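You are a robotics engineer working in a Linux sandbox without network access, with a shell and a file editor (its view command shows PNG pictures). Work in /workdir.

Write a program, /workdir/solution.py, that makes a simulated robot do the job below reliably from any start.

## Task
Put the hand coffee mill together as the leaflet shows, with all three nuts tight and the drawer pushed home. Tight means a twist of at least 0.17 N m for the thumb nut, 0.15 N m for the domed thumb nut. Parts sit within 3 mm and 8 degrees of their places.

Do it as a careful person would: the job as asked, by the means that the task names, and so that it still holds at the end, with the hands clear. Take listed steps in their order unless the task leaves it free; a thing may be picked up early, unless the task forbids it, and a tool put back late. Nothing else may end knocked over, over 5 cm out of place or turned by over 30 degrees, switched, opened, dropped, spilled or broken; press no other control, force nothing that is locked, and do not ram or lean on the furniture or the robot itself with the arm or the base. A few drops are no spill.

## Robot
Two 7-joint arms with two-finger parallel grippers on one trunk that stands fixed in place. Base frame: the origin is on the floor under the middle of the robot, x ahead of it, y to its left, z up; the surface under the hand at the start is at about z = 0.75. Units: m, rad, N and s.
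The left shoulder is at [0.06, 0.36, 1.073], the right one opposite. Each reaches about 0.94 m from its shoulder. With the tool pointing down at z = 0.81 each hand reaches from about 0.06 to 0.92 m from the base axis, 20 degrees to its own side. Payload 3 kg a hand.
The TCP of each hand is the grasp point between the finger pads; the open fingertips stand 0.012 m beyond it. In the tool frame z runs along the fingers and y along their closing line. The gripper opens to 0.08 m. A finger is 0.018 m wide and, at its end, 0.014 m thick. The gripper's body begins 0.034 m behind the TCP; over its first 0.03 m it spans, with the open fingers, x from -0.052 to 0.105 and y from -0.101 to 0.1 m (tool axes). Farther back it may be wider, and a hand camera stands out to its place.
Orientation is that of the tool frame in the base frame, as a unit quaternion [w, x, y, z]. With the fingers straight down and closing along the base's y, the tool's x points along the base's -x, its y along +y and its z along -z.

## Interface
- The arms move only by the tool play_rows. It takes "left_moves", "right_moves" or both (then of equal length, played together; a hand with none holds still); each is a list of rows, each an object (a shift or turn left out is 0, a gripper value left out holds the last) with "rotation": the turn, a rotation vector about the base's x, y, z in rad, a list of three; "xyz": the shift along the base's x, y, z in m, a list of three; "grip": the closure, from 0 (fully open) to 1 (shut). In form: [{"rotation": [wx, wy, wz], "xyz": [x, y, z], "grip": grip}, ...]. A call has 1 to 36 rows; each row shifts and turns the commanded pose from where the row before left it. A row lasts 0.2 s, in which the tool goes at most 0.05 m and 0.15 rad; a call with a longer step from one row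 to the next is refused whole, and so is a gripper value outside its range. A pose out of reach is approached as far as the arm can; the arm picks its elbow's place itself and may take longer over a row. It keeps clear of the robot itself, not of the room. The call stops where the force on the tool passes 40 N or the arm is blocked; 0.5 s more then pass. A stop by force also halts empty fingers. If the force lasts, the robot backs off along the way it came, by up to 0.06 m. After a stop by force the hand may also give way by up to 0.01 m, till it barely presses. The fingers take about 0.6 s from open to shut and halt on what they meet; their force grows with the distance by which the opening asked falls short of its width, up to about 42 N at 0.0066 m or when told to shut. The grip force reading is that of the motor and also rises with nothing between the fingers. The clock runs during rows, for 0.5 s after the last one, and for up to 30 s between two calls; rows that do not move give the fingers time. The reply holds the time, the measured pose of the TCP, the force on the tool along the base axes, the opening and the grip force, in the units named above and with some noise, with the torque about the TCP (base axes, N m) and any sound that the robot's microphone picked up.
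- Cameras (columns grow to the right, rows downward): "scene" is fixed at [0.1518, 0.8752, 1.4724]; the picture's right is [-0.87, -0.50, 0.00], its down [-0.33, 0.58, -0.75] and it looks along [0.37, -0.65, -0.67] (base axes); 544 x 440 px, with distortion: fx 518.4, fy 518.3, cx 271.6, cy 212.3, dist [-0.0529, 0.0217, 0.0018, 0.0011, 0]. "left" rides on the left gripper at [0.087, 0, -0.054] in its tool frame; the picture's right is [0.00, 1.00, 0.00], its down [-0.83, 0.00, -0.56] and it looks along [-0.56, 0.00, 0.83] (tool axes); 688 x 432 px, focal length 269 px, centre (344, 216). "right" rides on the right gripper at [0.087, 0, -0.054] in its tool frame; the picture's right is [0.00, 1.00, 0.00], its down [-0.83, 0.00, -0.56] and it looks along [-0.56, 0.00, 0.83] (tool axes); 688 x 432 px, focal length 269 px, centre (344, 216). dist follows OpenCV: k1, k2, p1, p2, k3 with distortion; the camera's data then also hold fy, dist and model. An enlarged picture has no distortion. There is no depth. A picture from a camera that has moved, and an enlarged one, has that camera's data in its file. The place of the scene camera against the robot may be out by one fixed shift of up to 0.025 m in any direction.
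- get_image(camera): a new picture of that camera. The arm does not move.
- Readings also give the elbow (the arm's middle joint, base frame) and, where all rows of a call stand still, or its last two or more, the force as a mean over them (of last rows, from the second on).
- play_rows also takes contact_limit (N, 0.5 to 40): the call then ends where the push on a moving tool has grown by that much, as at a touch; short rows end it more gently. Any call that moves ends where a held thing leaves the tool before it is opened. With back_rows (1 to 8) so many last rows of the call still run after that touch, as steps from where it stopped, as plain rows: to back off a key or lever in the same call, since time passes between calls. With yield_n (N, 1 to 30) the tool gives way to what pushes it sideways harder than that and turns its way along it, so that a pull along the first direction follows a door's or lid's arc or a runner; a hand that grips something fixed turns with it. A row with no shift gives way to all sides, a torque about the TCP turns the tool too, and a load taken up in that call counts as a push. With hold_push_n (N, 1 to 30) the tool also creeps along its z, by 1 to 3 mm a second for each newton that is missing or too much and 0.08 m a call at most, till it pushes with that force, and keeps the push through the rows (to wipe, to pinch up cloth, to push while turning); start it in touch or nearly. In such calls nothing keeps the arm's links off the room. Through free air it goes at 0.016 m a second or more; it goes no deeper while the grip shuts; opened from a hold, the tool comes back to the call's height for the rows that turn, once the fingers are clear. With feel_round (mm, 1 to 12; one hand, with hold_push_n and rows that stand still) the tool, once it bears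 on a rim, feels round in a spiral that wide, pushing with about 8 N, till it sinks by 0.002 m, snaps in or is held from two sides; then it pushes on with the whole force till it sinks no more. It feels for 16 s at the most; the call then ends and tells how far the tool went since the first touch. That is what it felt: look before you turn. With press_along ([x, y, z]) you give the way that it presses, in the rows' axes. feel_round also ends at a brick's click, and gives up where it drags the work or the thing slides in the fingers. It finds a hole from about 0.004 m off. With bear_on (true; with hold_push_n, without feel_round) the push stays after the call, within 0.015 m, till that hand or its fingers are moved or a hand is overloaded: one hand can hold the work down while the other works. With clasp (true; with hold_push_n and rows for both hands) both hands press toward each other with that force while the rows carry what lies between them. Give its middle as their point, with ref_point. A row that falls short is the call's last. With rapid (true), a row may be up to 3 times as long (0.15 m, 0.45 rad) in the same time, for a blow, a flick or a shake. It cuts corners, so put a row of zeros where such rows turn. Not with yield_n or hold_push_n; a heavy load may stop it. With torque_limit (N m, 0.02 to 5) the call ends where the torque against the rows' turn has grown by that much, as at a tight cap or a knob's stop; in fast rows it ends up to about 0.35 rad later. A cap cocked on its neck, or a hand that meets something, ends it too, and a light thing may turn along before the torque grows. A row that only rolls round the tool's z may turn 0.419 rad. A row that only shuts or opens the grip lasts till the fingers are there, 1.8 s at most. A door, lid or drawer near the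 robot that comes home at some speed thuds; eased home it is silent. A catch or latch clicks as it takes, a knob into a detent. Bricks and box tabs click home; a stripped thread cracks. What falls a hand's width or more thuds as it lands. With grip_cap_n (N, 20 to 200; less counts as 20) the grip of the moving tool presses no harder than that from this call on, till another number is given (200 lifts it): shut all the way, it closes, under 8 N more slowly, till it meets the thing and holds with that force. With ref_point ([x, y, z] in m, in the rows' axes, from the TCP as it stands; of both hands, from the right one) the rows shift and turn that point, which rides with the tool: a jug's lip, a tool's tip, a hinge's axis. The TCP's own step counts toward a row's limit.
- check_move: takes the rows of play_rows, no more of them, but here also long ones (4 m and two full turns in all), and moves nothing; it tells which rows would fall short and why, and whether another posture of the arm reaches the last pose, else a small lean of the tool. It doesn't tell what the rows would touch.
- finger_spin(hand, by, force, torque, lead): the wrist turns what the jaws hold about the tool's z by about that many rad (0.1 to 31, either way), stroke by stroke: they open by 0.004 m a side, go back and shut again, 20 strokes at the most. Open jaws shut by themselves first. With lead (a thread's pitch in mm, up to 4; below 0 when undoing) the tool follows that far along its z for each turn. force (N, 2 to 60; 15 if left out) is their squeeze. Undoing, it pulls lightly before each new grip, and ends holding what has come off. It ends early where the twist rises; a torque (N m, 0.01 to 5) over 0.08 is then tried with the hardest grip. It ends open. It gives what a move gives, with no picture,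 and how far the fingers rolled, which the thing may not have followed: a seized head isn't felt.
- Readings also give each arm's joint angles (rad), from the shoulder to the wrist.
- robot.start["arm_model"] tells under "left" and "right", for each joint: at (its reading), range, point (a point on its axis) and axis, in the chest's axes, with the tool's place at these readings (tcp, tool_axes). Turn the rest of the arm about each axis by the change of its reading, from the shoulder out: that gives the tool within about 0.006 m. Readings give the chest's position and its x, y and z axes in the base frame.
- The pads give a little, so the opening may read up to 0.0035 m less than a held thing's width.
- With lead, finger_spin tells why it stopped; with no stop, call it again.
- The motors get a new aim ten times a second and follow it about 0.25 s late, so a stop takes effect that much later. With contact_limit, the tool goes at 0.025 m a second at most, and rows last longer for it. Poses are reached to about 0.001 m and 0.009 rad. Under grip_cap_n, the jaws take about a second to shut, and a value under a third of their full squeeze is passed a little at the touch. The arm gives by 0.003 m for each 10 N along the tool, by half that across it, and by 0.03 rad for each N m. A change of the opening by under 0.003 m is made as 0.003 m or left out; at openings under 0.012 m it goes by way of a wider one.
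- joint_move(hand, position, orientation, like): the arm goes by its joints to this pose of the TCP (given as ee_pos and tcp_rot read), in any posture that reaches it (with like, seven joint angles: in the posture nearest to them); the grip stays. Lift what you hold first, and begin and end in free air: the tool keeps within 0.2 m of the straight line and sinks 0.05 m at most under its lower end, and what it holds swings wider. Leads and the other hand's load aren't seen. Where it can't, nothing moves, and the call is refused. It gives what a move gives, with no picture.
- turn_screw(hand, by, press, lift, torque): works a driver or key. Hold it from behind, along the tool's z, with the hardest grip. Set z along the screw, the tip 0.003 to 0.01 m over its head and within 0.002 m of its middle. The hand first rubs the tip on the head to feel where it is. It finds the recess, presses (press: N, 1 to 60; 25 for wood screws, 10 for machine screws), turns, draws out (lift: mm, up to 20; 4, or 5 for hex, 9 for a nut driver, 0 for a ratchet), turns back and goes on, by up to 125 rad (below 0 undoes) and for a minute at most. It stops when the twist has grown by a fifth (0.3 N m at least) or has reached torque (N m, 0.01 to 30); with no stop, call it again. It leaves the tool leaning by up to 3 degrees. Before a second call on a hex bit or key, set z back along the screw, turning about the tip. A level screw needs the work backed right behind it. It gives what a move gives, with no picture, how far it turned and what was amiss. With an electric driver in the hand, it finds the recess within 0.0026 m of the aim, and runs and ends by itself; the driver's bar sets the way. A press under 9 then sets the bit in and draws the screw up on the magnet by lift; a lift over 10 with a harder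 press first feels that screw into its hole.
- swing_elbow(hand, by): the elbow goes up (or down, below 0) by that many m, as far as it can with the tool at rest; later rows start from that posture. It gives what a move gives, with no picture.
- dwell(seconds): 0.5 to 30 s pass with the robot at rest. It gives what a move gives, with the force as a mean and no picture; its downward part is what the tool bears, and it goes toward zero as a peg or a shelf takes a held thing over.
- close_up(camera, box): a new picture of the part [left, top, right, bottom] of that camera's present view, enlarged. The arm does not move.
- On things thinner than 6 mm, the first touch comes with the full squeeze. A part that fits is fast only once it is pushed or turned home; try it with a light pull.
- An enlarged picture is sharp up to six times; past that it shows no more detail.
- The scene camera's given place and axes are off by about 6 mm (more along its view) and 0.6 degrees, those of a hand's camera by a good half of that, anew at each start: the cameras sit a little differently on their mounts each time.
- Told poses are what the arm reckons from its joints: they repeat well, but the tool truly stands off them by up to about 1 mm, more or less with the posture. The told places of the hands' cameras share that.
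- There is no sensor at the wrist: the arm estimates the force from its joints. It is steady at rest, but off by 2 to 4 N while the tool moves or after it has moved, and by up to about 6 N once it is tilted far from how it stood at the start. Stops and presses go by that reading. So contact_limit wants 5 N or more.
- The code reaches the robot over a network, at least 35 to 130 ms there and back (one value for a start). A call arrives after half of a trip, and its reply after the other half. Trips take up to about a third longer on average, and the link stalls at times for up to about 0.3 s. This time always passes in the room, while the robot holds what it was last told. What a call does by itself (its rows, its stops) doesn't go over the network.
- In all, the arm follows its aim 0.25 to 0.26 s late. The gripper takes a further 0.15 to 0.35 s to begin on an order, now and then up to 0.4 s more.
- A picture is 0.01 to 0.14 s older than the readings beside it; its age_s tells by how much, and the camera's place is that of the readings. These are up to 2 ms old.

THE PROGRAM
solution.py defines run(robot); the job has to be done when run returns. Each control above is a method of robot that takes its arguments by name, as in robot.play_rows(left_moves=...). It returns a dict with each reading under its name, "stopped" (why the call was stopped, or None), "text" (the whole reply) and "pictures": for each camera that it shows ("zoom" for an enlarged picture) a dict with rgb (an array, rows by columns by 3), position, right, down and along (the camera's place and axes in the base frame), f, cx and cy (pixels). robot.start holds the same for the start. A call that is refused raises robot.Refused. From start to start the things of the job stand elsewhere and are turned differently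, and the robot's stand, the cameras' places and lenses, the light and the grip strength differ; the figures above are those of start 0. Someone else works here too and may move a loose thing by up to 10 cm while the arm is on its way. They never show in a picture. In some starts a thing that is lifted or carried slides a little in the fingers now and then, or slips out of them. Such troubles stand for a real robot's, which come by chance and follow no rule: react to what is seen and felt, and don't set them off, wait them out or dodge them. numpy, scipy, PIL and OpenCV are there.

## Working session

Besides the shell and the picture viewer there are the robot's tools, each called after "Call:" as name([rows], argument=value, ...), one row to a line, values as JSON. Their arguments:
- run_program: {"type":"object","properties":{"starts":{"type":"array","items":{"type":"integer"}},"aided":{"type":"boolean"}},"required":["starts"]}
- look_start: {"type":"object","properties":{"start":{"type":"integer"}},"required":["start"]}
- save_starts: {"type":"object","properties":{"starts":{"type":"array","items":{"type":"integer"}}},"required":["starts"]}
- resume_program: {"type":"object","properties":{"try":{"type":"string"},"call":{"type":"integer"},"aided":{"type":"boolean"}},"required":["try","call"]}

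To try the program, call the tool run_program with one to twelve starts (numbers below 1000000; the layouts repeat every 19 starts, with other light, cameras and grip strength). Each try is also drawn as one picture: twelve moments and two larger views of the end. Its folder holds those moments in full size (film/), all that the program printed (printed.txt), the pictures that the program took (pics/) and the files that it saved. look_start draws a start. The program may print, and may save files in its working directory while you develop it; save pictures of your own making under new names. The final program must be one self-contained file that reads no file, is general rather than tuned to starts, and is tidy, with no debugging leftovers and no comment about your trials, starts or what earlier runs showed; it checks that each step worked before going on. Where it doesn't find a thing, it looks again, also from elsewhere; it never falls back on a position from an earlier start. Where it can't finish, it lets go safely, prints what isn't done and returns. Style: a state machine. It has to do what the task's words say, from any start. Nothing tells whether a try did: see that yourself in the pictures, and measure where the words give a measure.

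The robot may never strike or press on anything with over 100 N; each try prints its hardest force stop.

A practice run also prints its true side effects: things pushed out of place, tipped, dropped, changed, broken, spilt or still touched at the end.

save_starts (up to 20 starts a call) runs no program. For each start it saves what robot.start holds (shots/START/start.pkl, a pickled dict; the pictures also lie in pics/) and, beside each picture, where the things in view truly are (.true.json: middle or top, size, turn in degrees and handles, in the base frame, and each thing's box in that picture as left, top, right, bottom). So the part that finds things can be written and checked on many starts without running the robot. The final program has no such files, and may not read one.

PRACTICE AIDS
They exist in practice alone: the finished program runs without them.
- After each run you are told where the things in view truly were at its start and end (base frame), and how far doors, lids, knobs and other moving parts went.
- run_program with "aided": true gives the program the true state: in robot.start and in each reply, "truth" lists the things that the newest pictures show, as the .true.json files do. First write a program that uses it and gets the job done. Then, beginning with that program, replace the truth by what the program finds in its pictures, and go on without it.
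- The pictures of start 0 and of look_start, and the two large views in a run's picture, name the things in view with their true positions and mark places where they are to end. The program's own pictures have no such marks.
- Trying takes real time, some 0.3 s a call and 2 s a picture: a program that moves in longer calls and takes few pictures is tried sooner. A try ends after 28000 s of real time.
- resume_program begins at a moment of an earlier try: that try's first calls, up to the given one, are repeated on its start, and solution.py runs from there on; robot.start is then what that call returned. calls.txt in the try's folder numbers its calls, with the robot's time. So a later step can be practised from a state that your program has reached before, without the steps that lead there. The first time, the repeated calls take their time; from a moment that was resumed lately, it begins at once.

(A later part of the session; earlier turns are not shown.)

```bash
cd /workdir && ls dev && wc -l dev/*.py && cat dev/build.sh && cat dev/h_job.py
```

```text
a_geom.py
b_fit.py
build.sh
c_parts.py
d_arm.py
dim2.py
dim3.py
dimfit.py
e_find.py
f_plan.py
g_crew.py
h_job.py
lay.py
lg.sh
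lib0.py
mock.py
mont.py
mosaic.py
mount0.npy
off.py
rect.py
st.py
sv.py
t1.py
t10.py
t11.py
t12.py
t13.py
t14.py
t15.py
t16.py
t17.py
t18.py
t19.py
t2.py
t20.py
t21.py
t22.py
t3.py
t4.py
t5.py
t6.py
t7.py
t8.py
t9.py
tv.py
x1.py
x2.py
x3.py
x4.py
x5.py
z_debug.py
z_res.py
z_x1.py
   225 dev/a_geom.py
   178 dev/b_fit.py
   187 dev/c_parts.py
   317 dev/d_arm.py
    92 dev/dim2.py
    36 dev/dim3.py
    75 dev/dimfit.py
   159 dev/e_find.py
   464 dev/f_plan.py
   374 dev/g_crew.py
   401 dev/h_job.py
    30 dev/lay.py
    50 dev/lib0.py
    84 dev/mock.py
    13 dev/mont.py
    14 dev/mosaic.py
    26 dev/off.py
    40 dev/rect.py
    13 dev/st.py
     8 dev/sv.py
    17 dev/t1.py
     8 dev/t10.py
     6 dev/t11.py
     9 dev/t12.py
     8 dev/t13.py
    18 dev/t14.py
    19 dev/t15.py
    20 dev/t16.py
    18 dev/t17.py
    15 dev/t18.py
    17 dev/t19.py
    23 dev/t2.py
    10 dev/t20.py
    13 dev/t21.py
    15 dev/t22.py
    26 dev/t3.py
    22 dev/t4.py
    16 dev/t5.py
    30 dev/t6.py
    16 dev/t7.py
     7 dev/t8.py
    26 dev/t9.py
    16 dev/tv.py
   105 dev/x1.py
    23 dev/x2.py
    47 dev/x3.py
    16 dev/x4.py
    16 dev/x5.py
   108 dev/z_debug.py
    14 dev/z_res.py
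    18 dev/z_x1.py
  3508 total
#!/bin/sh
cd /workdir/dev && cat a_geom.py b_fit.py e_find.py c_parts.py d_arm.py f_plan.py g_crew.py h_job.py $1 > ../solution.py && python3 -m py_compile ../solution.py && rm -rf ../__pycache__


# --------------------------------------------------------------------------- the job

TIGHT = 0.2                 # the twist, in N m, that each nut has to withstand
HOME = 1.5 * MM             # how near to its seat a nut has to be seen
SETBACKS_A_STEP, MOVES_A_STEP = 10, 16
TIME_ALLOWED = 4000         # s


class NoRoom(Setback):
    """The margins leave a hand no way to do its work."""


class State(Enum):
    SURVEY = auto()         # find the parts and the obstacles
    PLAN = auto()           # choose what to do next
    FIND = auto()           # look for a part whose place is not known
    MEASURE = auto()        # see how the spindle's square is turned
    GRASP = auto()
    CARRY = auto()
    SEAT = auto()           # put the held part into its place on the mill
    CHECK = auto()          # see that it sits there
    SET_DOWN = auto()       # put the held part on the table
    TIGHTEN = auto()
    PUSH = auto()           # push the drawer home
    RECOVER = auto()        # get free after a setback
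    LEAVE = auto()          # take the hands clear and tell what is not done
    END = auto()


class Job:
    """The state machine. Each state is a method that returns the next one, or raises a setback."""

    def __init__(self, robot):
        self.crew = Crew(robot)
        self.bench = self.crew.bench
        self.step = self.bench.case         # the first part of the leaflet that is not done
        self.move = None
        self.ways_out = {}                  # for a hand in a tight place, the pose that frees it
        self.setbacks, self.moves = Counter(), Counter()
        self.surveyed = self.measured = False

    def run(self):
        state = State.SURVEY
        while state is not State.END:
            try:
                state = getattr(self, state.name.lower())()
            except Exception as trouble:
                state = self.take_note(trouble)

    def take_note(self, trouble):
        """Books a setback; after every few, the whole table is looked over afresh."""
        print(f"{self.step.name}: {trouble}")
        self.setbacks[self.step] += 1
        if self.setbacks[self.step] % 4 == 0:
            self.surveyed = False
        if isinstance(trouble, Dropped):
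            self.lose_hold()
        if isinstance(trouble, NoRoom):
            self.bench.caution /= 2
        return State.RECOVER if self.setbacks[self.step] < SETBACKS_A_STEP + 4 else State.LEAVE

    def lose_hold(self):
        hold, self.crew.hold = self.crew.hold, None
        if hold:
            frame = hold.arm.tool @ inverse(hold.grip)
            hold.part.frame, hold.part.known = shifted(frame, Z * (TABLE - lowest(hold.part.shape, frame))), False

    def come_out(self):
        while self.ways_out:
            arm, tool = self.ways_out.popitem()
            arm.go(tool)

    # ---- choosing and finding

    def survey(self):
        self.crew.survey()
        self.surveyed = True
        return State.PLAN

    def missing(self):
        """A part that has to be found before going on."""
        return next((part for part in self.bench.parts
                     if not part.known and (part is self.step or part.frame is not None)), None)

    def plan(self):
        bench = self.bench
        if all(part.done for part in bench.parts):
            return State.LEAVE
        if self.step.done:
            self.step, bench.caution = next(part for part in bench.parts if not part.done), 1
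        part, clock = self.step, max(arm.reading["t"] for arm in bench.arms)
        if self.setbacks[part] >= SETBACKS_A_STEP or self.moves[part] >= MOVES_A_STEP or clock > TIME_ALLOWED:
            return State.LEAVE
        if not self.surveyed:
            return State.SURVEY
        if self.missing():
            return State.FIND
        if part.mounted:
            return State.PUSH if part is bench.drawer else State.TIGHTEN
        if part is bench.crank and not self.measured:
            return State.MEASURE
        self.moves[part] += 1
        if part is bench.case:
            self.move = None if self.moves[part] > 8 or bench.roomy(part.frame, 1 / self.moves[part]) else bench.relocation()
            part.done = self.move is None
            return State.PLAN if part.done else State.GRASP
        self.move = next(filter(None, bench.moves(part)), None)
        if self.move is None:
            part.known, part.spoilt = False, ()
            raise NoRoom("no hand can get at it")
        return State.GRASP

    def find(self):
        crew, part = self.crew, self.missing()
        if part is self.bench.case:
            crew.find_case([view for view, in crew.tour([0 * X])])
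            return State.PLAN
        if part.frame is None or not (part is self.step and crew.search_mill(part) or crew.search_near(part)):
            step = 0.05 * level(2.4 * self.setbacks[self.step])
            if not crew.search(part, [view for view, in crew.tour([step])], TABLE_TOP):
                part.frame = None
                raise Setback(f"the {part.name} is nowhere to be seen")
        if part is self.step:
            self.bench.admit(part)
        return State.PLAN

    def measure(self):
        crew, bench, arm = self.crew, self.bench, self.bench.left
        crew.call_in(arm)
        square = carry(bench.spindle.frame, Z * SQUARE * MM)
        for tool in islice(bench.viewpoints(arm, square, 0.01, heading_of(arm.tool), (0,)), 0, None, 3):
            with suppress(NoWay):
                crew.travel(arm, tool)
                crew.sight_case(arm)
                self.measured = crew.sight_square(arm)
            if self.measured:
                return State.PLAN
        raise Setback("the spindle's square is not to be seen")

    # ---- taking and placing

    def grasp(self):
        crew, hold = self.crew, self.move.hold
        arm, part, before = hold.arm, hold.part, hold.part.frame
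        crew.call_in(arm)
        part.spoilt += (part.frame @ hold.grip,)
        crew.travel(arm, shifted(part.frame @ hold.grip, Z * HOVER), min(hold.width + TO_TAKE, SPAN))
        lying = lowest(part.shape, part.frame) < TABLE + 3 * MM and tilt_of(part.frame) < 0.1
        part.known = crew.sight(arm, part, LYING if lying else ANYHOW)
        if not part.known or apart(part.frame, before) > 5 * MM or np.linalg.norm(turn_between(part.frame, before)) > 0.2:
            part.spoilt = part.spoilt[:-1]
            return State.PLAN
        tool = part.frame @ hold.grip
        self.ways_out[arm] = shifted(tool, Z * HOVER)
        arm.go(shifted(tool, Z * 18 * MM))
        if arm.feel(tool) > 2 * MM:
            raise Setback(f"the fingers met something on the way down to the {part.name}")
        arm.settle(tool)
        arm.grip(0)
        if not hold.width - 4 * MM < arm.opening < hold.width + 2 * MM:
            arm.grip(min(hold.width + TO_TAKE, SPAN))
            part.known = False
            raise Setback(f"the fingers did not close on the {part.name} as they should")
        crew.hold, part.spoilt = hold._replace(grip=inverse(part.frame) @ arm.tool), ()
        self.ways_out.clear()
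        arm.shift(Z * (8 * MM if part is self.bench.case else RISE))
        self.check_hold()
        return State.CARRY

    def check_hold(self):
        if not self.crew.gauge():
            raise Setback(f"the {self.crew.hold.part.name} does not sit in the fingers as it should")

    def carry(self):
        hold, goal = self.crew.hold, self.move.goal
        if not self.move.fitting:
            self.crew.travel(hold.arm, shifted(goal @ hold.grip, Z * 14 * MM))
            return State.SET_DOWN
        if apart(hold.grip, self.move.hold.grip) > 2 * MM or not np.allclose(hold.grip, self.move.hold.grip, atol=0.08):
            goal = self.bench.landing(hold, self.bench.cloud(hold.part), {})[1]
        if goal is None:
            raise Setback(f"the {hold.part.name} has turned in the fingers")
        way = self.bench.way(hold.part)
        lookout = Z * HOVER * (1 - way[2])      # a part that goes in sideways would hide the case
        self.crew.travel(hold.arm, shifted(goal @ hold.grip, way * hold.part.gates[0] * MM + lookout))
        return State.SEAT

    def aim(self, gate):
        """The tool pose that puts the held part at its entry, from fresh measures of both."""
        crew, bench = self.crew, self.bench
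        arm, part = crew.hold.arm, crew.hold.part
        self.check_hold()
        crew.sight_case(arm)
        over_spindle = part.entry[2, 3] + gate * part.way[2] > 0.13
        if over_spindle:
            crew.sight_square(arm)
        entry = bench.nearest_entry(part)
        if np.linalg.norm(turn_between(part.frame, entry)) > 0.85:
            raise Setback(f"the {part.name} has turned in the fingers")
        if over_spindle:
            entry[:2, 3] = bench.spindle.frame[:2, 3]
        return entry @ crew.hold.grip

    def advance(self, gate, end):
        """Takes the held part from one distance before its entry to a lesser one, or else back; tells which."""
        arm, part = self.crew.hold.arm, self.crew.hold.part
        tool, way = self.aim(gate), self.bench.way(part)
        if apart(arm.tool, shifted(tool, way * gate)) > 3 * MM:
            arm.go(shifted(tool, way * gate))
            tool = self.aim(gate)
        arm.settle(shifted(tool, way * gate))
        goal, allowed = shifted(tool, way * end), 2 * MM if end > 0 else part.slack - end
        if arm.feel(goal) < allowed or arm.wriggle(goal, -way) < allowed:
            return True
        arm.go(shifted(tool, way * gate))
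        return False

    def seat(self):
        crew = self.crew
        arm, part = crew.hold.arm, crew.hold.part
        way, stops = self.bench.way(part), np.array([*part.gates, -1]) * MM
        self.ways_out[arm], self.measured = arm.tool, False
        for gate, end in zip(stops, stops[1:]):
            if not any(self.advance(gate, end) for _ in range(3)):
                raise Setback(f"the {part.name} will not go in")
        part.frame, part.mounted = arm.tool @ inverse(crew.hold.grip), True
        width, crew.hold = crew.hold.width, None
        self.ways_out.clear()
        arm.grip(width + TO_LET_GO)
        arm.shift(Z * RISE)
        arm.shift(way * max(part.gates[0] * MM - RISE, RISE))
        return State.CHECK

    def check(self):
        hold, part = self.move.hold, self.step
        self.crew.sight_case(hold.arm)
        part.known = self.crew.sight(hold.arm, part, (0.001, 0.001, 0.002, 0.03, 0.03, 0.04), grip=hold.grip)
        if not self.bench.admit(part):
            raise Setback(f"the {part.name} does not sit in its place")
        return State.PLAN

    def set_down(self):
        crew, seen = self.crew, self.crew.gauge()
        arm, part, grip, width = crew.hold
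        if seen and np.linalg.norm(turn_between(part.frame, self.move.goal)) < 0.25:
            arm.settle(shifted(self.move.goal @ grip, Z * 10 * MM))
        arm.feel(shifted(arm.tool, Z * (TABLE - 1 * MM - lowest(part.shape, arm.tool @ inverse(grip)))))
        part.frame, crew.hold = arm.tool @ inverse(grip), None
        arm.grip(min(width + TO_LET_GO, SPAN))
        arm.shift(Z * HOVER)
        part.known = tilt_of(part.frame) < 0.3
        if part.known:
            part.frame = upright(part.frame)
            part.known = crew.sight(arm, part, LYING)
        return State.PLAN

    # ---- screwing and pushing

    def over_nut(self, nut, heading):
        """The tool pose that grips a nut on its thread, and how far the nut has yet to go down."""
        crew, bench = self.crew, self.bench
        crew.sight_case(bench.left)
        axis = carry(bench.case.frame, nut.entry[:3, 3])
        nut.frame = pose((*axis[:2], nut.frame[2, 3]))
        if not crew.sight(bench.left, nut, ON_AXIS):
            nut.mounted = nut.known = False
            raise Setback(f"the {nut.name} is not on its thread")
        return bench.screw_tool(nut, nut.frame[:3, 3], heading), nut.frame[2, 3] - axis[2] + nut.rest_of_way * MM

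    def run_down(self, nut, heading, sweep):
        """Screws a nut on till it has come home and the fingers slip on it, then tries whether it is tight."""
        arm = self.bench.left
        tool, gap = self.over_nut(nut, heading)
        arm.go(shifted(tool, Z * 14 * MM))
        if arm.feel(tool) > 2 * MM:
            raise Setback(f"the fingers met something on the way down to the {nut.name}")
        stroke, gaps = arm.stroke_rows(sweep, nut.pinches[0].width * MM, SCREW_OPENING), [gap]
        while len(gaps) < 7 or gaps[-7] - gaps[-1] > 1 * MM:
            arm.settle(tool)
            arm.play(stroke * (36 // len(stroke)))
            tool, gap = self.over_nut(nut, heading)
            gaps.append(gap)
            if max(gaps[-3:]) < HOME:
                arm.settle(tool)
                tight = arm.withstands(TIGHT)
                arm.go(tool)
                if tight:
                    return
        raise Setback(f"the {nut.name} does not go home")

    def stop_crank(self):
        """Puts the right hand in the way of the crank's knob; returns that side and the window left for the nut."""
        crew, bench = self.crew, self.bench
        crew.park(bench.left)
        for least in (FAIR_SWEEP, LEAST_SWEEP):
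            for stop, side, heading, sweep in bench.brakes(bench.cloud(bench.dome, bench.crank), least):
                if abs(wrap(side - yaw_of(bench.crank.frame))) > 0.5:
                    with suppress(NoWay):
                        crew.travel(bench.right, stop @ pose(-Z * STAND_OFF), 0)
                        self.ways_out[bench.right] = bench.right.tool
                        bench.right.go(stop)
                        return side, heading, sweep
        raise NoRoom("there is no room to stop the crank")

    def turn_crank(self, heading, sweep):
        """Turns the crank, by its tight nut, to the side where the leaflet shows it."""
        bench, arm = self.bench, self.bench.left
        for _ in range(12):
            ahead = wrap(yaw_of(bench.crank.frame) - yaw_of(bench.case.frame) - 3.06) + 3.06
            if ahead < 0.06:
                return
            angle = min(ahead, sweep)
            arm.settle(self.over_nut(bench.dome, heading)[0])
            arm.play(arm.stroke_rows(angle, bench.dome.pinches[0].width * MM, SCREW_OPENING))
            bench.crank.frame = bench.crank.frame @ pose(yaw=-angle)
            if angle == ahead:
                self.crew.sight(arm, bench.crank, (0.0005, 0.0005, 0.001, 0.01, 0.01, 0.15), (10 * MM,))

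    def tighten(self):
        crew, bench, nut = self.crew, self.bench, self.step
        left, right = bench.arms
        if nut is bench.dome:
            side, heading, sweep = self.stop_crank()
        else:
            heading, sweep = bench.window(nut, bench.cloud(nut))
            if sweep < LEAST_SWEEP:
                raise NoRoom("there is no room to turn it")
            crew.call_in(left)
        crew.travel(left, shifted(bench.screw_tool(nut, nut.frame[:3, 3], heading), Z * HOVER), SCREW_OPENING)
        self.ways_out[left] = left.tool
        self.run_down(nut, heading, sweep)
        nut.done = True
        if nut is bench.dome:
            bench.crank.frame = pose(bench.crank.frame[:3, 3], yaw=side + 0.3)
            right.go(self.ways_out.pop(right))
            crew.sight(left, bench.crank, (0.0005, 0.0005, 0.001, 0.01, 0.01, 0.15), (14 * MM,))
            self.turn_crank(heading, sweep)
        self.come_out()
        return State.PLAN

    def push(self):
        crew, bench, drawer = self.crew, self.bench, self.bench.drawer
        home = drawer.entry[1, 3] + drawer.rest_of_way * MM
        pusher = bench.pusher(bench.cloud(drawer))
        if pusher is None:
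            raise NoRoom("there is no room to push it")
        arm, way = pusher[0], bench.way(drawer)
        crew.call_in(arm)
        grip = inverse(bench.case.frame) @ pusher[1]
        crew.travel(arm, shifted(bench.case.frame @ grip, way * (drawer.rest_of_way + 12) * MM), 0)
        self.ways_out[arm] = arm.tool
        for beyond in (1, 3, 6, None):
            crew.sight_case(arm)
            seen = crew.sight(arm, drawer, (0.003, 0.003, 0.002, 0.02, 0.02, 0.02))
            if seen and (inverse(bench.case.frame) @ drawer.frame)[1, 3] > home - 1 * MM:
                drawer.done = True
                self.come_out()
                return State.PLAN
            if beyond:
                tool = bench.case.frame @ grip
                arm.feel(shifted(tool, -way * beyond * MM), 20)
                arm.go(self.ways_out[arm])
                drawer.frame = bench.case.frame @ shifted(drawer.entry, Y * drawer.rest_of_way * MM)
        raise Setback("the drawer does not go home")

    # ---- getting free

    def recover(self):
        crew, bench = self.crew, self.bench
        if crew.hold and crew.hold.arm.opening < 0.4 * crew.hold.width:
            self.lose_hold()
        self.come_out()
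        hold = crew.hold
        if hold is None:
            return State.PLAN
        cloud = np.vstack([bench.cloud(hold.part), bench.case.cloud[:0 if hold.part is bench.case else None]])
        here = hold.part.middle(hold.arm.tool @ inverse(hold.grip))
        spots = [here[:2], *bench.free_spots(here, cloud)]
        for goal, _ in bench.set_downs(hold, spots, cloud, heading_of(hold.arm.tool)):
            self.move = Move(hold, goal, False)
            return State.CARRY
        self.move = Move(hold, hold.arm.tool @ inverse(hold.grip), False)
        return State.SET_DOWN

    def leave(self):
        hold, self.crew.hold = self.crew.hold, None
        for arm in self.bench.arms:
            with suppress(Exception):
                if hold and hold.arm is arm:
                    arm.feel(shifted(arm.tool, Z * (TABLE + 15 * MM - arm.tool[2, 3])))
                    arm.grip(min(arm.opening + TO_TAKE, SPAN))
                self.crew.park(arm)
        undone = [part.name for part in self.bench.parts if not part.done]
        print(f"Not done: {', '.join(undone)}." if undone else "The mill is put together.")
        return State.END


def run(robot):
    Job(robot).run()
```

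```bash
cd /workdir && cat dev/g_crew.py
```

```text
# --------------------------------------------------------------------------- getting about and looking

PARKING = {"left": stance((0.35, 0.55, 1.15), 0), "right": stance((0.35, -0.45, 1.15), 0)}
# Where the left camera looks down on the table from: its place, and the hand's heading and lean.
STATIONS = [*(((0.5, y, 1.2), 0, 0.46) for y in (0.55, 0.27, 0)),
            *(((0.75, y, 1.2), 0.9 * y - 3.1, 0.6) for y in (0, 0.28, 0.56))]
TABLE_TOP = np.array([[0.2, -0.3], [1.0, 0.85]])

# How far a pose may be out along and about the base's axes, by what is known of it.
LYING = (0.005, 0.005, 0.001, 0.003, 0.003, 0.08)
ANYHOW = (0.003, 0.003, 0.003, 0.04, 0.04, 0.04)
ROUGHLY = (0.006, 0.006, 0.003, 0.12, 0.12, 0.2)
ON_AXIS = (0.0004, 0.0004, 0.003, 0.01, 0.01, 0.04)
MOUNT = (0.004, 0.004, 0.004, 0.006, 0.006, 0.006)
DISTINCT = 0.24                 # see distinctness
SEEN, PLAIN = 0.45, 0.62        # the share of its edges by which a part counts as found, and as found beyond doubt


class NoWay(Setback):
    """An arm cannot get to where it was to go."""


def upright(frame):
    return pose((*frame[:2, 3], TABLE), yaw=yaw_of(frame))


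def distinctness(shape, views, frame):
    """How much better the views bear out a shape at a frame than just beside it; one view alone counts for less."""
    beside = [support(laid([shape], views, shifted(frame, 5 * MM * level(angle)))) for angle in (0.4, 2.5, 4.6)]
    showing = sum(view.shows(carry(frame, shape.points[::9])).mean() > 0.3 for view in views)
    return (support(laid([shape], views, frame)) - np.mean(beside)) * min(showing / 2, 1)


def tint_factor(part, views, frame, white):
    """How well the colour at a frame suits a part, from 0 to 1, in the view where it does so best."""
    if part.tint is None:
        return 1
    tints = [tint for tint in (view.tint(part.shape, frame, white) for view in views) if tint is not None]
    return max((math.exp(-(np.linalg.norm(tint - part.tint) / 0.45) ** 4) for tint in tints), default=0)


class Crew:
    """The two arms at the bench: how they get about, and how they find and measure the parts."""

    def __init__(self, robot):
        self.bench = Bench(Arm(robot, "left"), Arm(robot, "right"))
        self.hold = None
        self.opening, self.square, self.ears = opening_shape(), square_shape(), ears_shape()

    def other(self, arm):
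        return self.bench.right if arm is self.bench.left else self.bench.left

    # ---- getting about

    def travel(self, arm, goal, opening=None):
        """Takes an arm over everything to a goal; if it cannot simply follow, it changes its posture high up."""
        hold = self.hold if self.hold and self.hold.arm is arm else None
        other = self.other(arm)
        cloud = np.vstack([self.bench.cloud(hold and hold.part), other.cloud(other.tool, other.joints, other.opening)])

        def aloft(tool):
            out = (tool[:3, 3] - arm.pivots[0]) * (1, 1, 0)
            return pose(arm.pivots[0] + unit(out) * np.clip(np.linalg.norm(out), 0.42, 0.55) + Z * 0.04, tool[:3, :3])

        width = max(arm.opening, opening or 0)
        way = self.bench.route(arm, goal, width, cloud, hold)
        if way is None and arm.solve(aloft(goal)) is not None:
            arm.follow(self.bench.path(arm.tool, aloft(arm.tool), 0, width, cloud, hold))
            if arm.tool[2, 3] > TABLE + 0.33:
                try:
                    arm.swing_to(aloft(goal))
                except Refused:
                    arm.swing_to(stance(arm.tool[:3, 3], arm.bearing(arm.tool[:3, 3])))
                    arm.swing_to(aloft(goal))
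                way = self.bench.route(arm, goal, width, cloud, hold)
        if way is None:
            raise NoWay(f"the {arm.side} arm finds no way")
        try:
            arm.follow(way, opening)
        except Blocked:
            self.bench.cruise = min(max(self.bench.cruise, arm.tool[2, 3]) + 0.05, TABLE + 0.35)
            raise
        arm.raise_elbow()
        if apart(arm.tool, goal) > 8 * MM:
            raise NoWay(f"the {arm.side} arm fell short")

    def park(self, arm):
        if apart(arm.tool, PARKING[arm.side]) > 0.02:
            self.travel(arm, PARKING[arm.side])

    def call_in(self, arm):
        """Makes an arm ready for close work."""
        self.park(self.other(arm))
        if not arm.calibrated:
            self.calibrate(arm, self.circle_case(arm), [self.bench.case.frame])

    # ---- pictures

    def screened(self, view):
        view.screens[1:] = [(part.shape, part.frame) for part in self.bench.seen()]
        return view

    def look(self, arm, part=None, margin=9 * MM):
        """A view from where the hand is, enlarged round a part if one is given."""
        if self.hold:
            self.hold.part.frame = self.hold.arm.tool @ inverse(self.hold.grip)
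        return self.screened(arm.look(part and part.corners(margin)))

    def look_from(self, arm, tools, part=None):
        """A view from the first of these tool poses that the arm gets to; None if there is none."""
        for tool in islice(tools, 3):
            with suppress(NoWay, Refused):
                self.travel(arm, tool, SPAN)
                return self.look(arm, part, 15 * MM)
        return None

    def tour(self, steps):
        """For each station, the views from these steps beside it."""
        arm, groups = self.bench.left, []
        self.park(self.bench.right)
        for place, heading, lean in STATIONS:
            tool = stance((0, 0, 0), heading, lean)
            tool = shifted(tool, place - (tool @ CAMERA)[:3, 3])
            groups.append([self.look_from(arm, [shifted(tool, step)]) for step in steps])
        return [group for group in groups if all(group)]

    # ---- the case

    def circle_case(self, arm):
        """Close views of the case from each side that the arm can reach."""
        case, views = self.bench.case, []
        bearing = arm.bearing(case.frame[:3, 3])
        asides = sorted(wrap(yaw_of(case.frame) - bearing + k * math.pi / 2 - 0.7 * arm.handed) for k in range(4))
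        for aside in asides[::int(arm.handed)]:
            heading = bearing + aside + 0.7 * arm.handed
            tools = self.bench.viewpoints(arm, carry(case.frame, Z * 0.07), 0.11, heading, (-0.3, 0, 0.3))
            views.append(self.look_from(arm, tools, case))
        return [view for view in views if view]

    def calibrate(self, arm, views, guesses, reach=0.012):
        """Works out together how a camera sits on its hand and where the case stands, near one of some guesses."""
        case = self.bench.case

        def fit(guess):
            def place(numbers):
                frame, mount = nudged(guess, numbers[:6]), nudged(arm.mount, numbers[6:])
                return [(view, case.shape, inverse(view.told @ mount) @ frame) for view in views]

            numbers, met = adjust(place, np.zeros(12), (0.01, 0.01, 0.0005, 0.001, 0.001, 0.05, *MOUNT), reach)
            return met, nudged(guess, numbers[:6]), nudged(arm.mount, numbers[6:])

        fits = [fit(upright(guess)) for guess in guesses if len(views) > 1]
        met, frame, mount = max(fits, key=lambda entry: entry[0], default=(0, None, None))
        if met < SEEN:
            case.known = False
            raise Setback("the case is not to be seen")
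        arm.mount, arm.calibrated = mount, True
        self.bench.note(case, frame)
        for view in views:
            view.camera = view.told @ mount

    def orient_case(self, views):
        """Of the bare case's four sides, finds the one with the drawer's opening."""
        case = self.bench.case
        if self.bench.spindle.mounted:
            return
        frames = [case.frame @ pose(yaw=k * math.pi / 2) for k in range(4)]
        tops = [support(laid([case.shape], views, frame)) for frame in frames[:2]]
        fronts = frames[int(np.argmax(tops))::2]
        self.bench.note(case, max(fronts, key=lambda frame: (matches(laid([self.opening], views, frame)) - 0.3).sum()))

    def sight_case(self, arm):
        """Measures the case afresh from where the hand is, unless the hand's load hides it."""
        case, shapes = self.bench.case, [self.bench.case.shape, self.opening]
        view = self.look(arm, case)
        guess = shifted(upright(case.frame), Z * np.clip(case.frame[2, 3] - TABLE, -1.5 * MM, 1.5 * MM))
        if self.hold and len(matches(laid(shapes, [view], guess))) < 80:
            return
        for reach in (3 * MM, 12 * MM):
            frame, met = locate(shapes, [view], guess, LYING, reach)
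            if met > SEEN:
                self.bench.place_case(frame)
                return
        case.known = False
        raise Setback("the case is not where it was seen")

    def sight_square(self, arm):
        """Measures where the spindle's upper end stands and, if its square is in plain sight, how that is turned;
        tells whether it is."""
        spindle = self.bench.spindle
        guess = pose(carry(self.bench.case.frame @ spindle.entry, Z * SQUARE * MM), yaw=yaw_of(spindle.frame))
        view = self.screened(arm.look(guess[:3, 3] + 0.018 * np.vstack([np.eye(3), -np.eye(3)])))
        view.screens = [screen for screen in view.screens if screen[0] is not spindle.shape]
        fits = [locate([self.square], [view], guess @ pose(yaw=yaw), (0.002, 0.002, 0.0003, 0, 0, 0.3), 4 * MM)
                for yaw in np.radians((0, 22, 45, 67))]
        frame, met = max(fits, key=lambda fit: fit[1])
        plain = met > PLAIN and view.shows(carry(frame, list(product(*self.square.boxes[0].T)))).mean() > 0.7
        if met > SEEN:
            spindle.frame = pose(frame[:3, 3] - Z * SQUARE * MM, yaw=yaw_of(frame if plain else guess))
        return plain

    # ---- the other parts

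    def fit(self, part, views, guess, leeway, reach):
        """Locates a part. The lugs alone show how the ring burr is turned, so they are looked for all round."""
        frame, met = locate([part.shape], views, guess, leeway, reach)
        if part is self.bench.ring:
            turns = [frame @ pose(yaw=k * math.pi / 144) for k in range(-3, 141)]
            scores = [(matches(laid([self.ears], views, one), 0.3 * MM) - 0.3).sum() for one in turns]
            if max(scores) > max(*scores[:7], 0) + 10:
                return locate([part.shape], views, turns[np.argmax(scores)], leeway, reach)
        return frame, met

    def sight(self, arm, part, leeway, reaches=(4 * MM, 10 * MM), grip=None):
        """Measures a part afresh from where the hand is. Given a grip, it may have swung about the closing line."""
        view, guesses, best = self.look(arm, part), [part.frame], SEEN
        if grip is not None:
            tool = part.frame @ grip
            guesses += [pivoted(part.frame, tool[:3, 3], tool[:3, 1] * angle) for angle in (0.12, -0.12, 0.27, -0.27)]
        for reach, guess in product(reaches, guesses):
            frame, met = self.fit(part, [view], guess, np.array(leeway) * reach / reaches[0], reach)
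            if met > best:
                part.frame, best = frame, met
            if met > PLAIN:
                break
        return best > SEEN

    def gauge(self):
        """Measures how the held part sits between the fingers, and tells whether it could."""
        arm, part = self.hold.arm, self.hold.part
        seen = self.sight(arm, part, ANYHOW, grip=self.hold.grip)
        self.hold = self.hold._replace(grip=inverse(part.frame) @ arm.tool)
        return seen

    def spot(self, part, views, places, most=8):
        """Where views from afar may show a part, as (score, frame), the likeliest first.

        Each place is a way of lying, the height of a surface and an area on it.
        """
        def rated(score, frame, seen_in):
            return score * tint_factor(part, seen_in, frame, self.bench.left.white), frame

        def free(frame):
            solid = carry(frame, part.shape.cloud[::7])
            taller = self.bench.fixed[self.bench.fixed[:, 2] > solid[:, 2].max() + 0.06]
            return ((taken.query(solid[solid[:, 2] > solid[:, 2].min() + 3 * MM])[0] < 3 * MM).mean() < 0.04
                    and (np.linalg.norm((taller - part.middle(frame))[:, :2], axis=1) > 8 * MM).all())

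        taken = cKDTree(np.vstack([np.zeros((1, 3)), *(one.cloud for one in self.bench.seen())]))
        found = [rated(*entry, [view]) for view in map(self.screened, views) for place in places
                 for entry in scan(view, *place)]
        frames = []
        for _, frame in sorted(found, key=lambda entry: -entry[0]):
            if free(frame) and not any(apart(frame, one) < 8 * MM and np.allclose(frame, one, atol=0.3) for one in frames):
                frames.append(frame)
            if len(frames) == most:
                break
        fits = [locate([part.shape], views, frame, LYING, 6 * MM)[0] for frame in frames]
        return sorted((rated(distinctness(part.shape, views, frame), frame, views) for frame in fits),
                      key=lambda entry: -entry[0])

    def make_out(self, part, views, guess):
        """The pose near a guess that close views bear out best, and how well; the part may lie in another way."""
        def best_of(frames):
            fits = [self.fit(part, views, frame, ROUGHLY, 8 * MM) for frame in frames]
            fits = [(frame, met * (lowest(part.shape, frame) > TABLE - 3.5 * MM)) for frame, met in fits]
            return max(fits, key=lambda fit: fit[1] + 0.05 * (tilt_of(fit[0]) < 0.1))

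        frame, met = best_of([guess])
        if met < PLAIN or tilt_of(frame) > 0.1:
            area = part.middle(guess)[:2] + [[-0.024], [0.024]]
            rivals = self.spot(part, views, [(rest, lowest(part.shape, guess), area) for rest in part.rests], 5)
            frame, met = best_of([frame, *(one for _, one in rivals)])
        for _ in range(2):
            if met < PLAIN:
                axes = [*frame[:3, :3].T, *-frame[:3, :3].T]
                frame, met = best_of([frame, *(pivoted(frame, part.middle(frame), 0.25 * axis) for axis in axes)])
        return frame, met

    def examine(self, part, frame):
        """Looks closely, from two sides, whether a part lies at a frame, and takes note of it if so."""
        target, radius = part.middle(frame), np.ptp(part.shape.bounds, axis=0).max() / 2
        part.frame = frame
        for arm in self.bench.arms:
            headings = arm.bearing(target) + np.array([0.7, -0.9]) * -arm.handed
            stands = [list(islice(self.bench.viewpoints(arm, target, radius, one, (0, 0.3)), 3)) for one in headings]
            if all(stands):
                self.call_in(arm)
                views = [view for view in (self.look_from(arm, tools, part) for tools in stands) if view]
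                if views:
                    frame, met = self.make_out(part, views, frame)
                    if met * tint_factor(part, views, frame, arm.white) > SEEN:
                        self.bench.note(part, frame)
                    break
        return part.known

    def confirm(self, part, spots):
        return any(self.examine(part, frame) for score, frame in spots[:3] if score > DISTINCT / 2)

    def search(self, part, views, area):
        """Looks for a part in these views, lying in any way on the table or on the case."""
        case = self.bench.case
        places = [(rest, TABLE, area) for rest in part.rests]
        if np.ptp(part.shape.bounds, axis=0).max() < 0.13:
            places += [(rest, TABLE + LID * MM, case.frame[:2, 3] + [[-0.096], [0.096]]) for rest in part.rests]
        return self.confirm(part, self.spot(part, views, places, 14))

    def search_near(self, part):
        """Looks for a part round the place where it was last."""
        arm, last = self.bench.left, np.array([*part.middle()[:2], TABLE])
        self.call_in(arm)
        views = []
        for aside, lean in ((0.6, 0.45), (-2.4, 0.6)):
            tool = stance((0, 0, 0), arm.bearing(last) + aside, lean)
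            tools = (shifted(tool, last + Z * 0.36 - back * level(arm.bearing(last)) - (tool @ CAMERA)[:3, 3])
                     for back in np.arange(0, 0.3, 0.04))
            views.append(self.look_from(arm, (one for one in tools if self.bench.ease(arm, [one], SPAN, self.bench.cloud()))))
        return self.search(part, [view for view in views if view], last[:2] + [[-0.216], [0.216]])

    def search_mill(self, part):
        """Looks for a part on the mill, if that is where it was last."""
        entry = self.bench.nearest_entry(part)
        return np.linalg.norm((part.frame - entry)[:2, 3]) < 0.025 and self.examine(part, entry)

    def find_case(self, far):
        """Finds the case in views from the stations, then measures it, and the camera, with close ones."""
        arm, case = self.bench.left, self.bench.case
        mill = [part for part in self.bench.parts if part.mounted]
        for part in (case, *mill):
            part.known = False
        spots = self.spot(case, far, [(case.rests[0], TABLE, TABLE_TOP)], 5)
        for part in mill:
            part.known = True
        if not arm.calibrated:
            self.calibrate(arm, far, [frame for _, frame in spots[:4]])
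        elif spots and spots[0][0] > DISTINCT / 2:
            frame, yaw = spots[0][1], yaw_of(case.frame)
            self.bench.note(case, pose(frame[:3, 3], yaw=yaw + wrap(yaw_of(frame) - yaw, math.pi / 2)))
        self.orient_case(far)
        views = [*map(self.screened, far), *self.circle_case(arm)]
        self.calibrate(arm, views, [case.frame], 6 * MM)
        self.orient_case(views)

    def find_bottles(self, views):
        """Their smooth sides show poorly in a relief, so they are looked for by their shape."""
        bottle, found = Part("bottle", bottle_shape(), 4, None, []), self.bench.bottles
        for score, frame in self.spot(bottle, views, [(bottle.rests[0], TABLE, TABLE_TOP)], 14):
            if score > DISTINCT / 2 and all(apart(frame, other.frame) > 0.045 for other in found):
                found.append(replace(bottle, shape=bottle_shape(), frame=frame, known=True))

    def survey(self):
        """Finds the parts, the largest first, and the relief of everything else on the table."""
        bench, groups = self.bench, self.tour((0 * X, -0.07 * X, 0.07 * Y))
        firsts = [group[0] for group in groups]
        self.find_case(firsts)
        for view in (view for group in groups for view in group):
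            view.camera = view.told @ bench.left.mount
        points = np.vstack([relief(group) for group in groups])
        bench.bottles.clear()
        bench.raise_skyline(points)
        wanted = [part for part in (bench.drawer, bench.hopper, bench.crank, bench.ring, bench.spindle, bench.collar,
                                    *bench.nuts, bench.dome) if not part.known]
        for part in wanted:
            spots, part.frame = self.spot(part, firsts, [(part.rests[0], TABLE, TABLE_TOP)]), None
            if spots and spots[0][0] > DISTINCT:
                bench.note(part, spots[0][1])
        self.find_bottles(firsts)
        bench.raise_skyline(points)
        for part in wanted:
            if not (part.known or self.confirm(part, self.spot(part, firsts, [(part.rests[0], TABLE, TABLE_TOP)]))):
                part.frame = None
        bench.raise_skyline(points)
```

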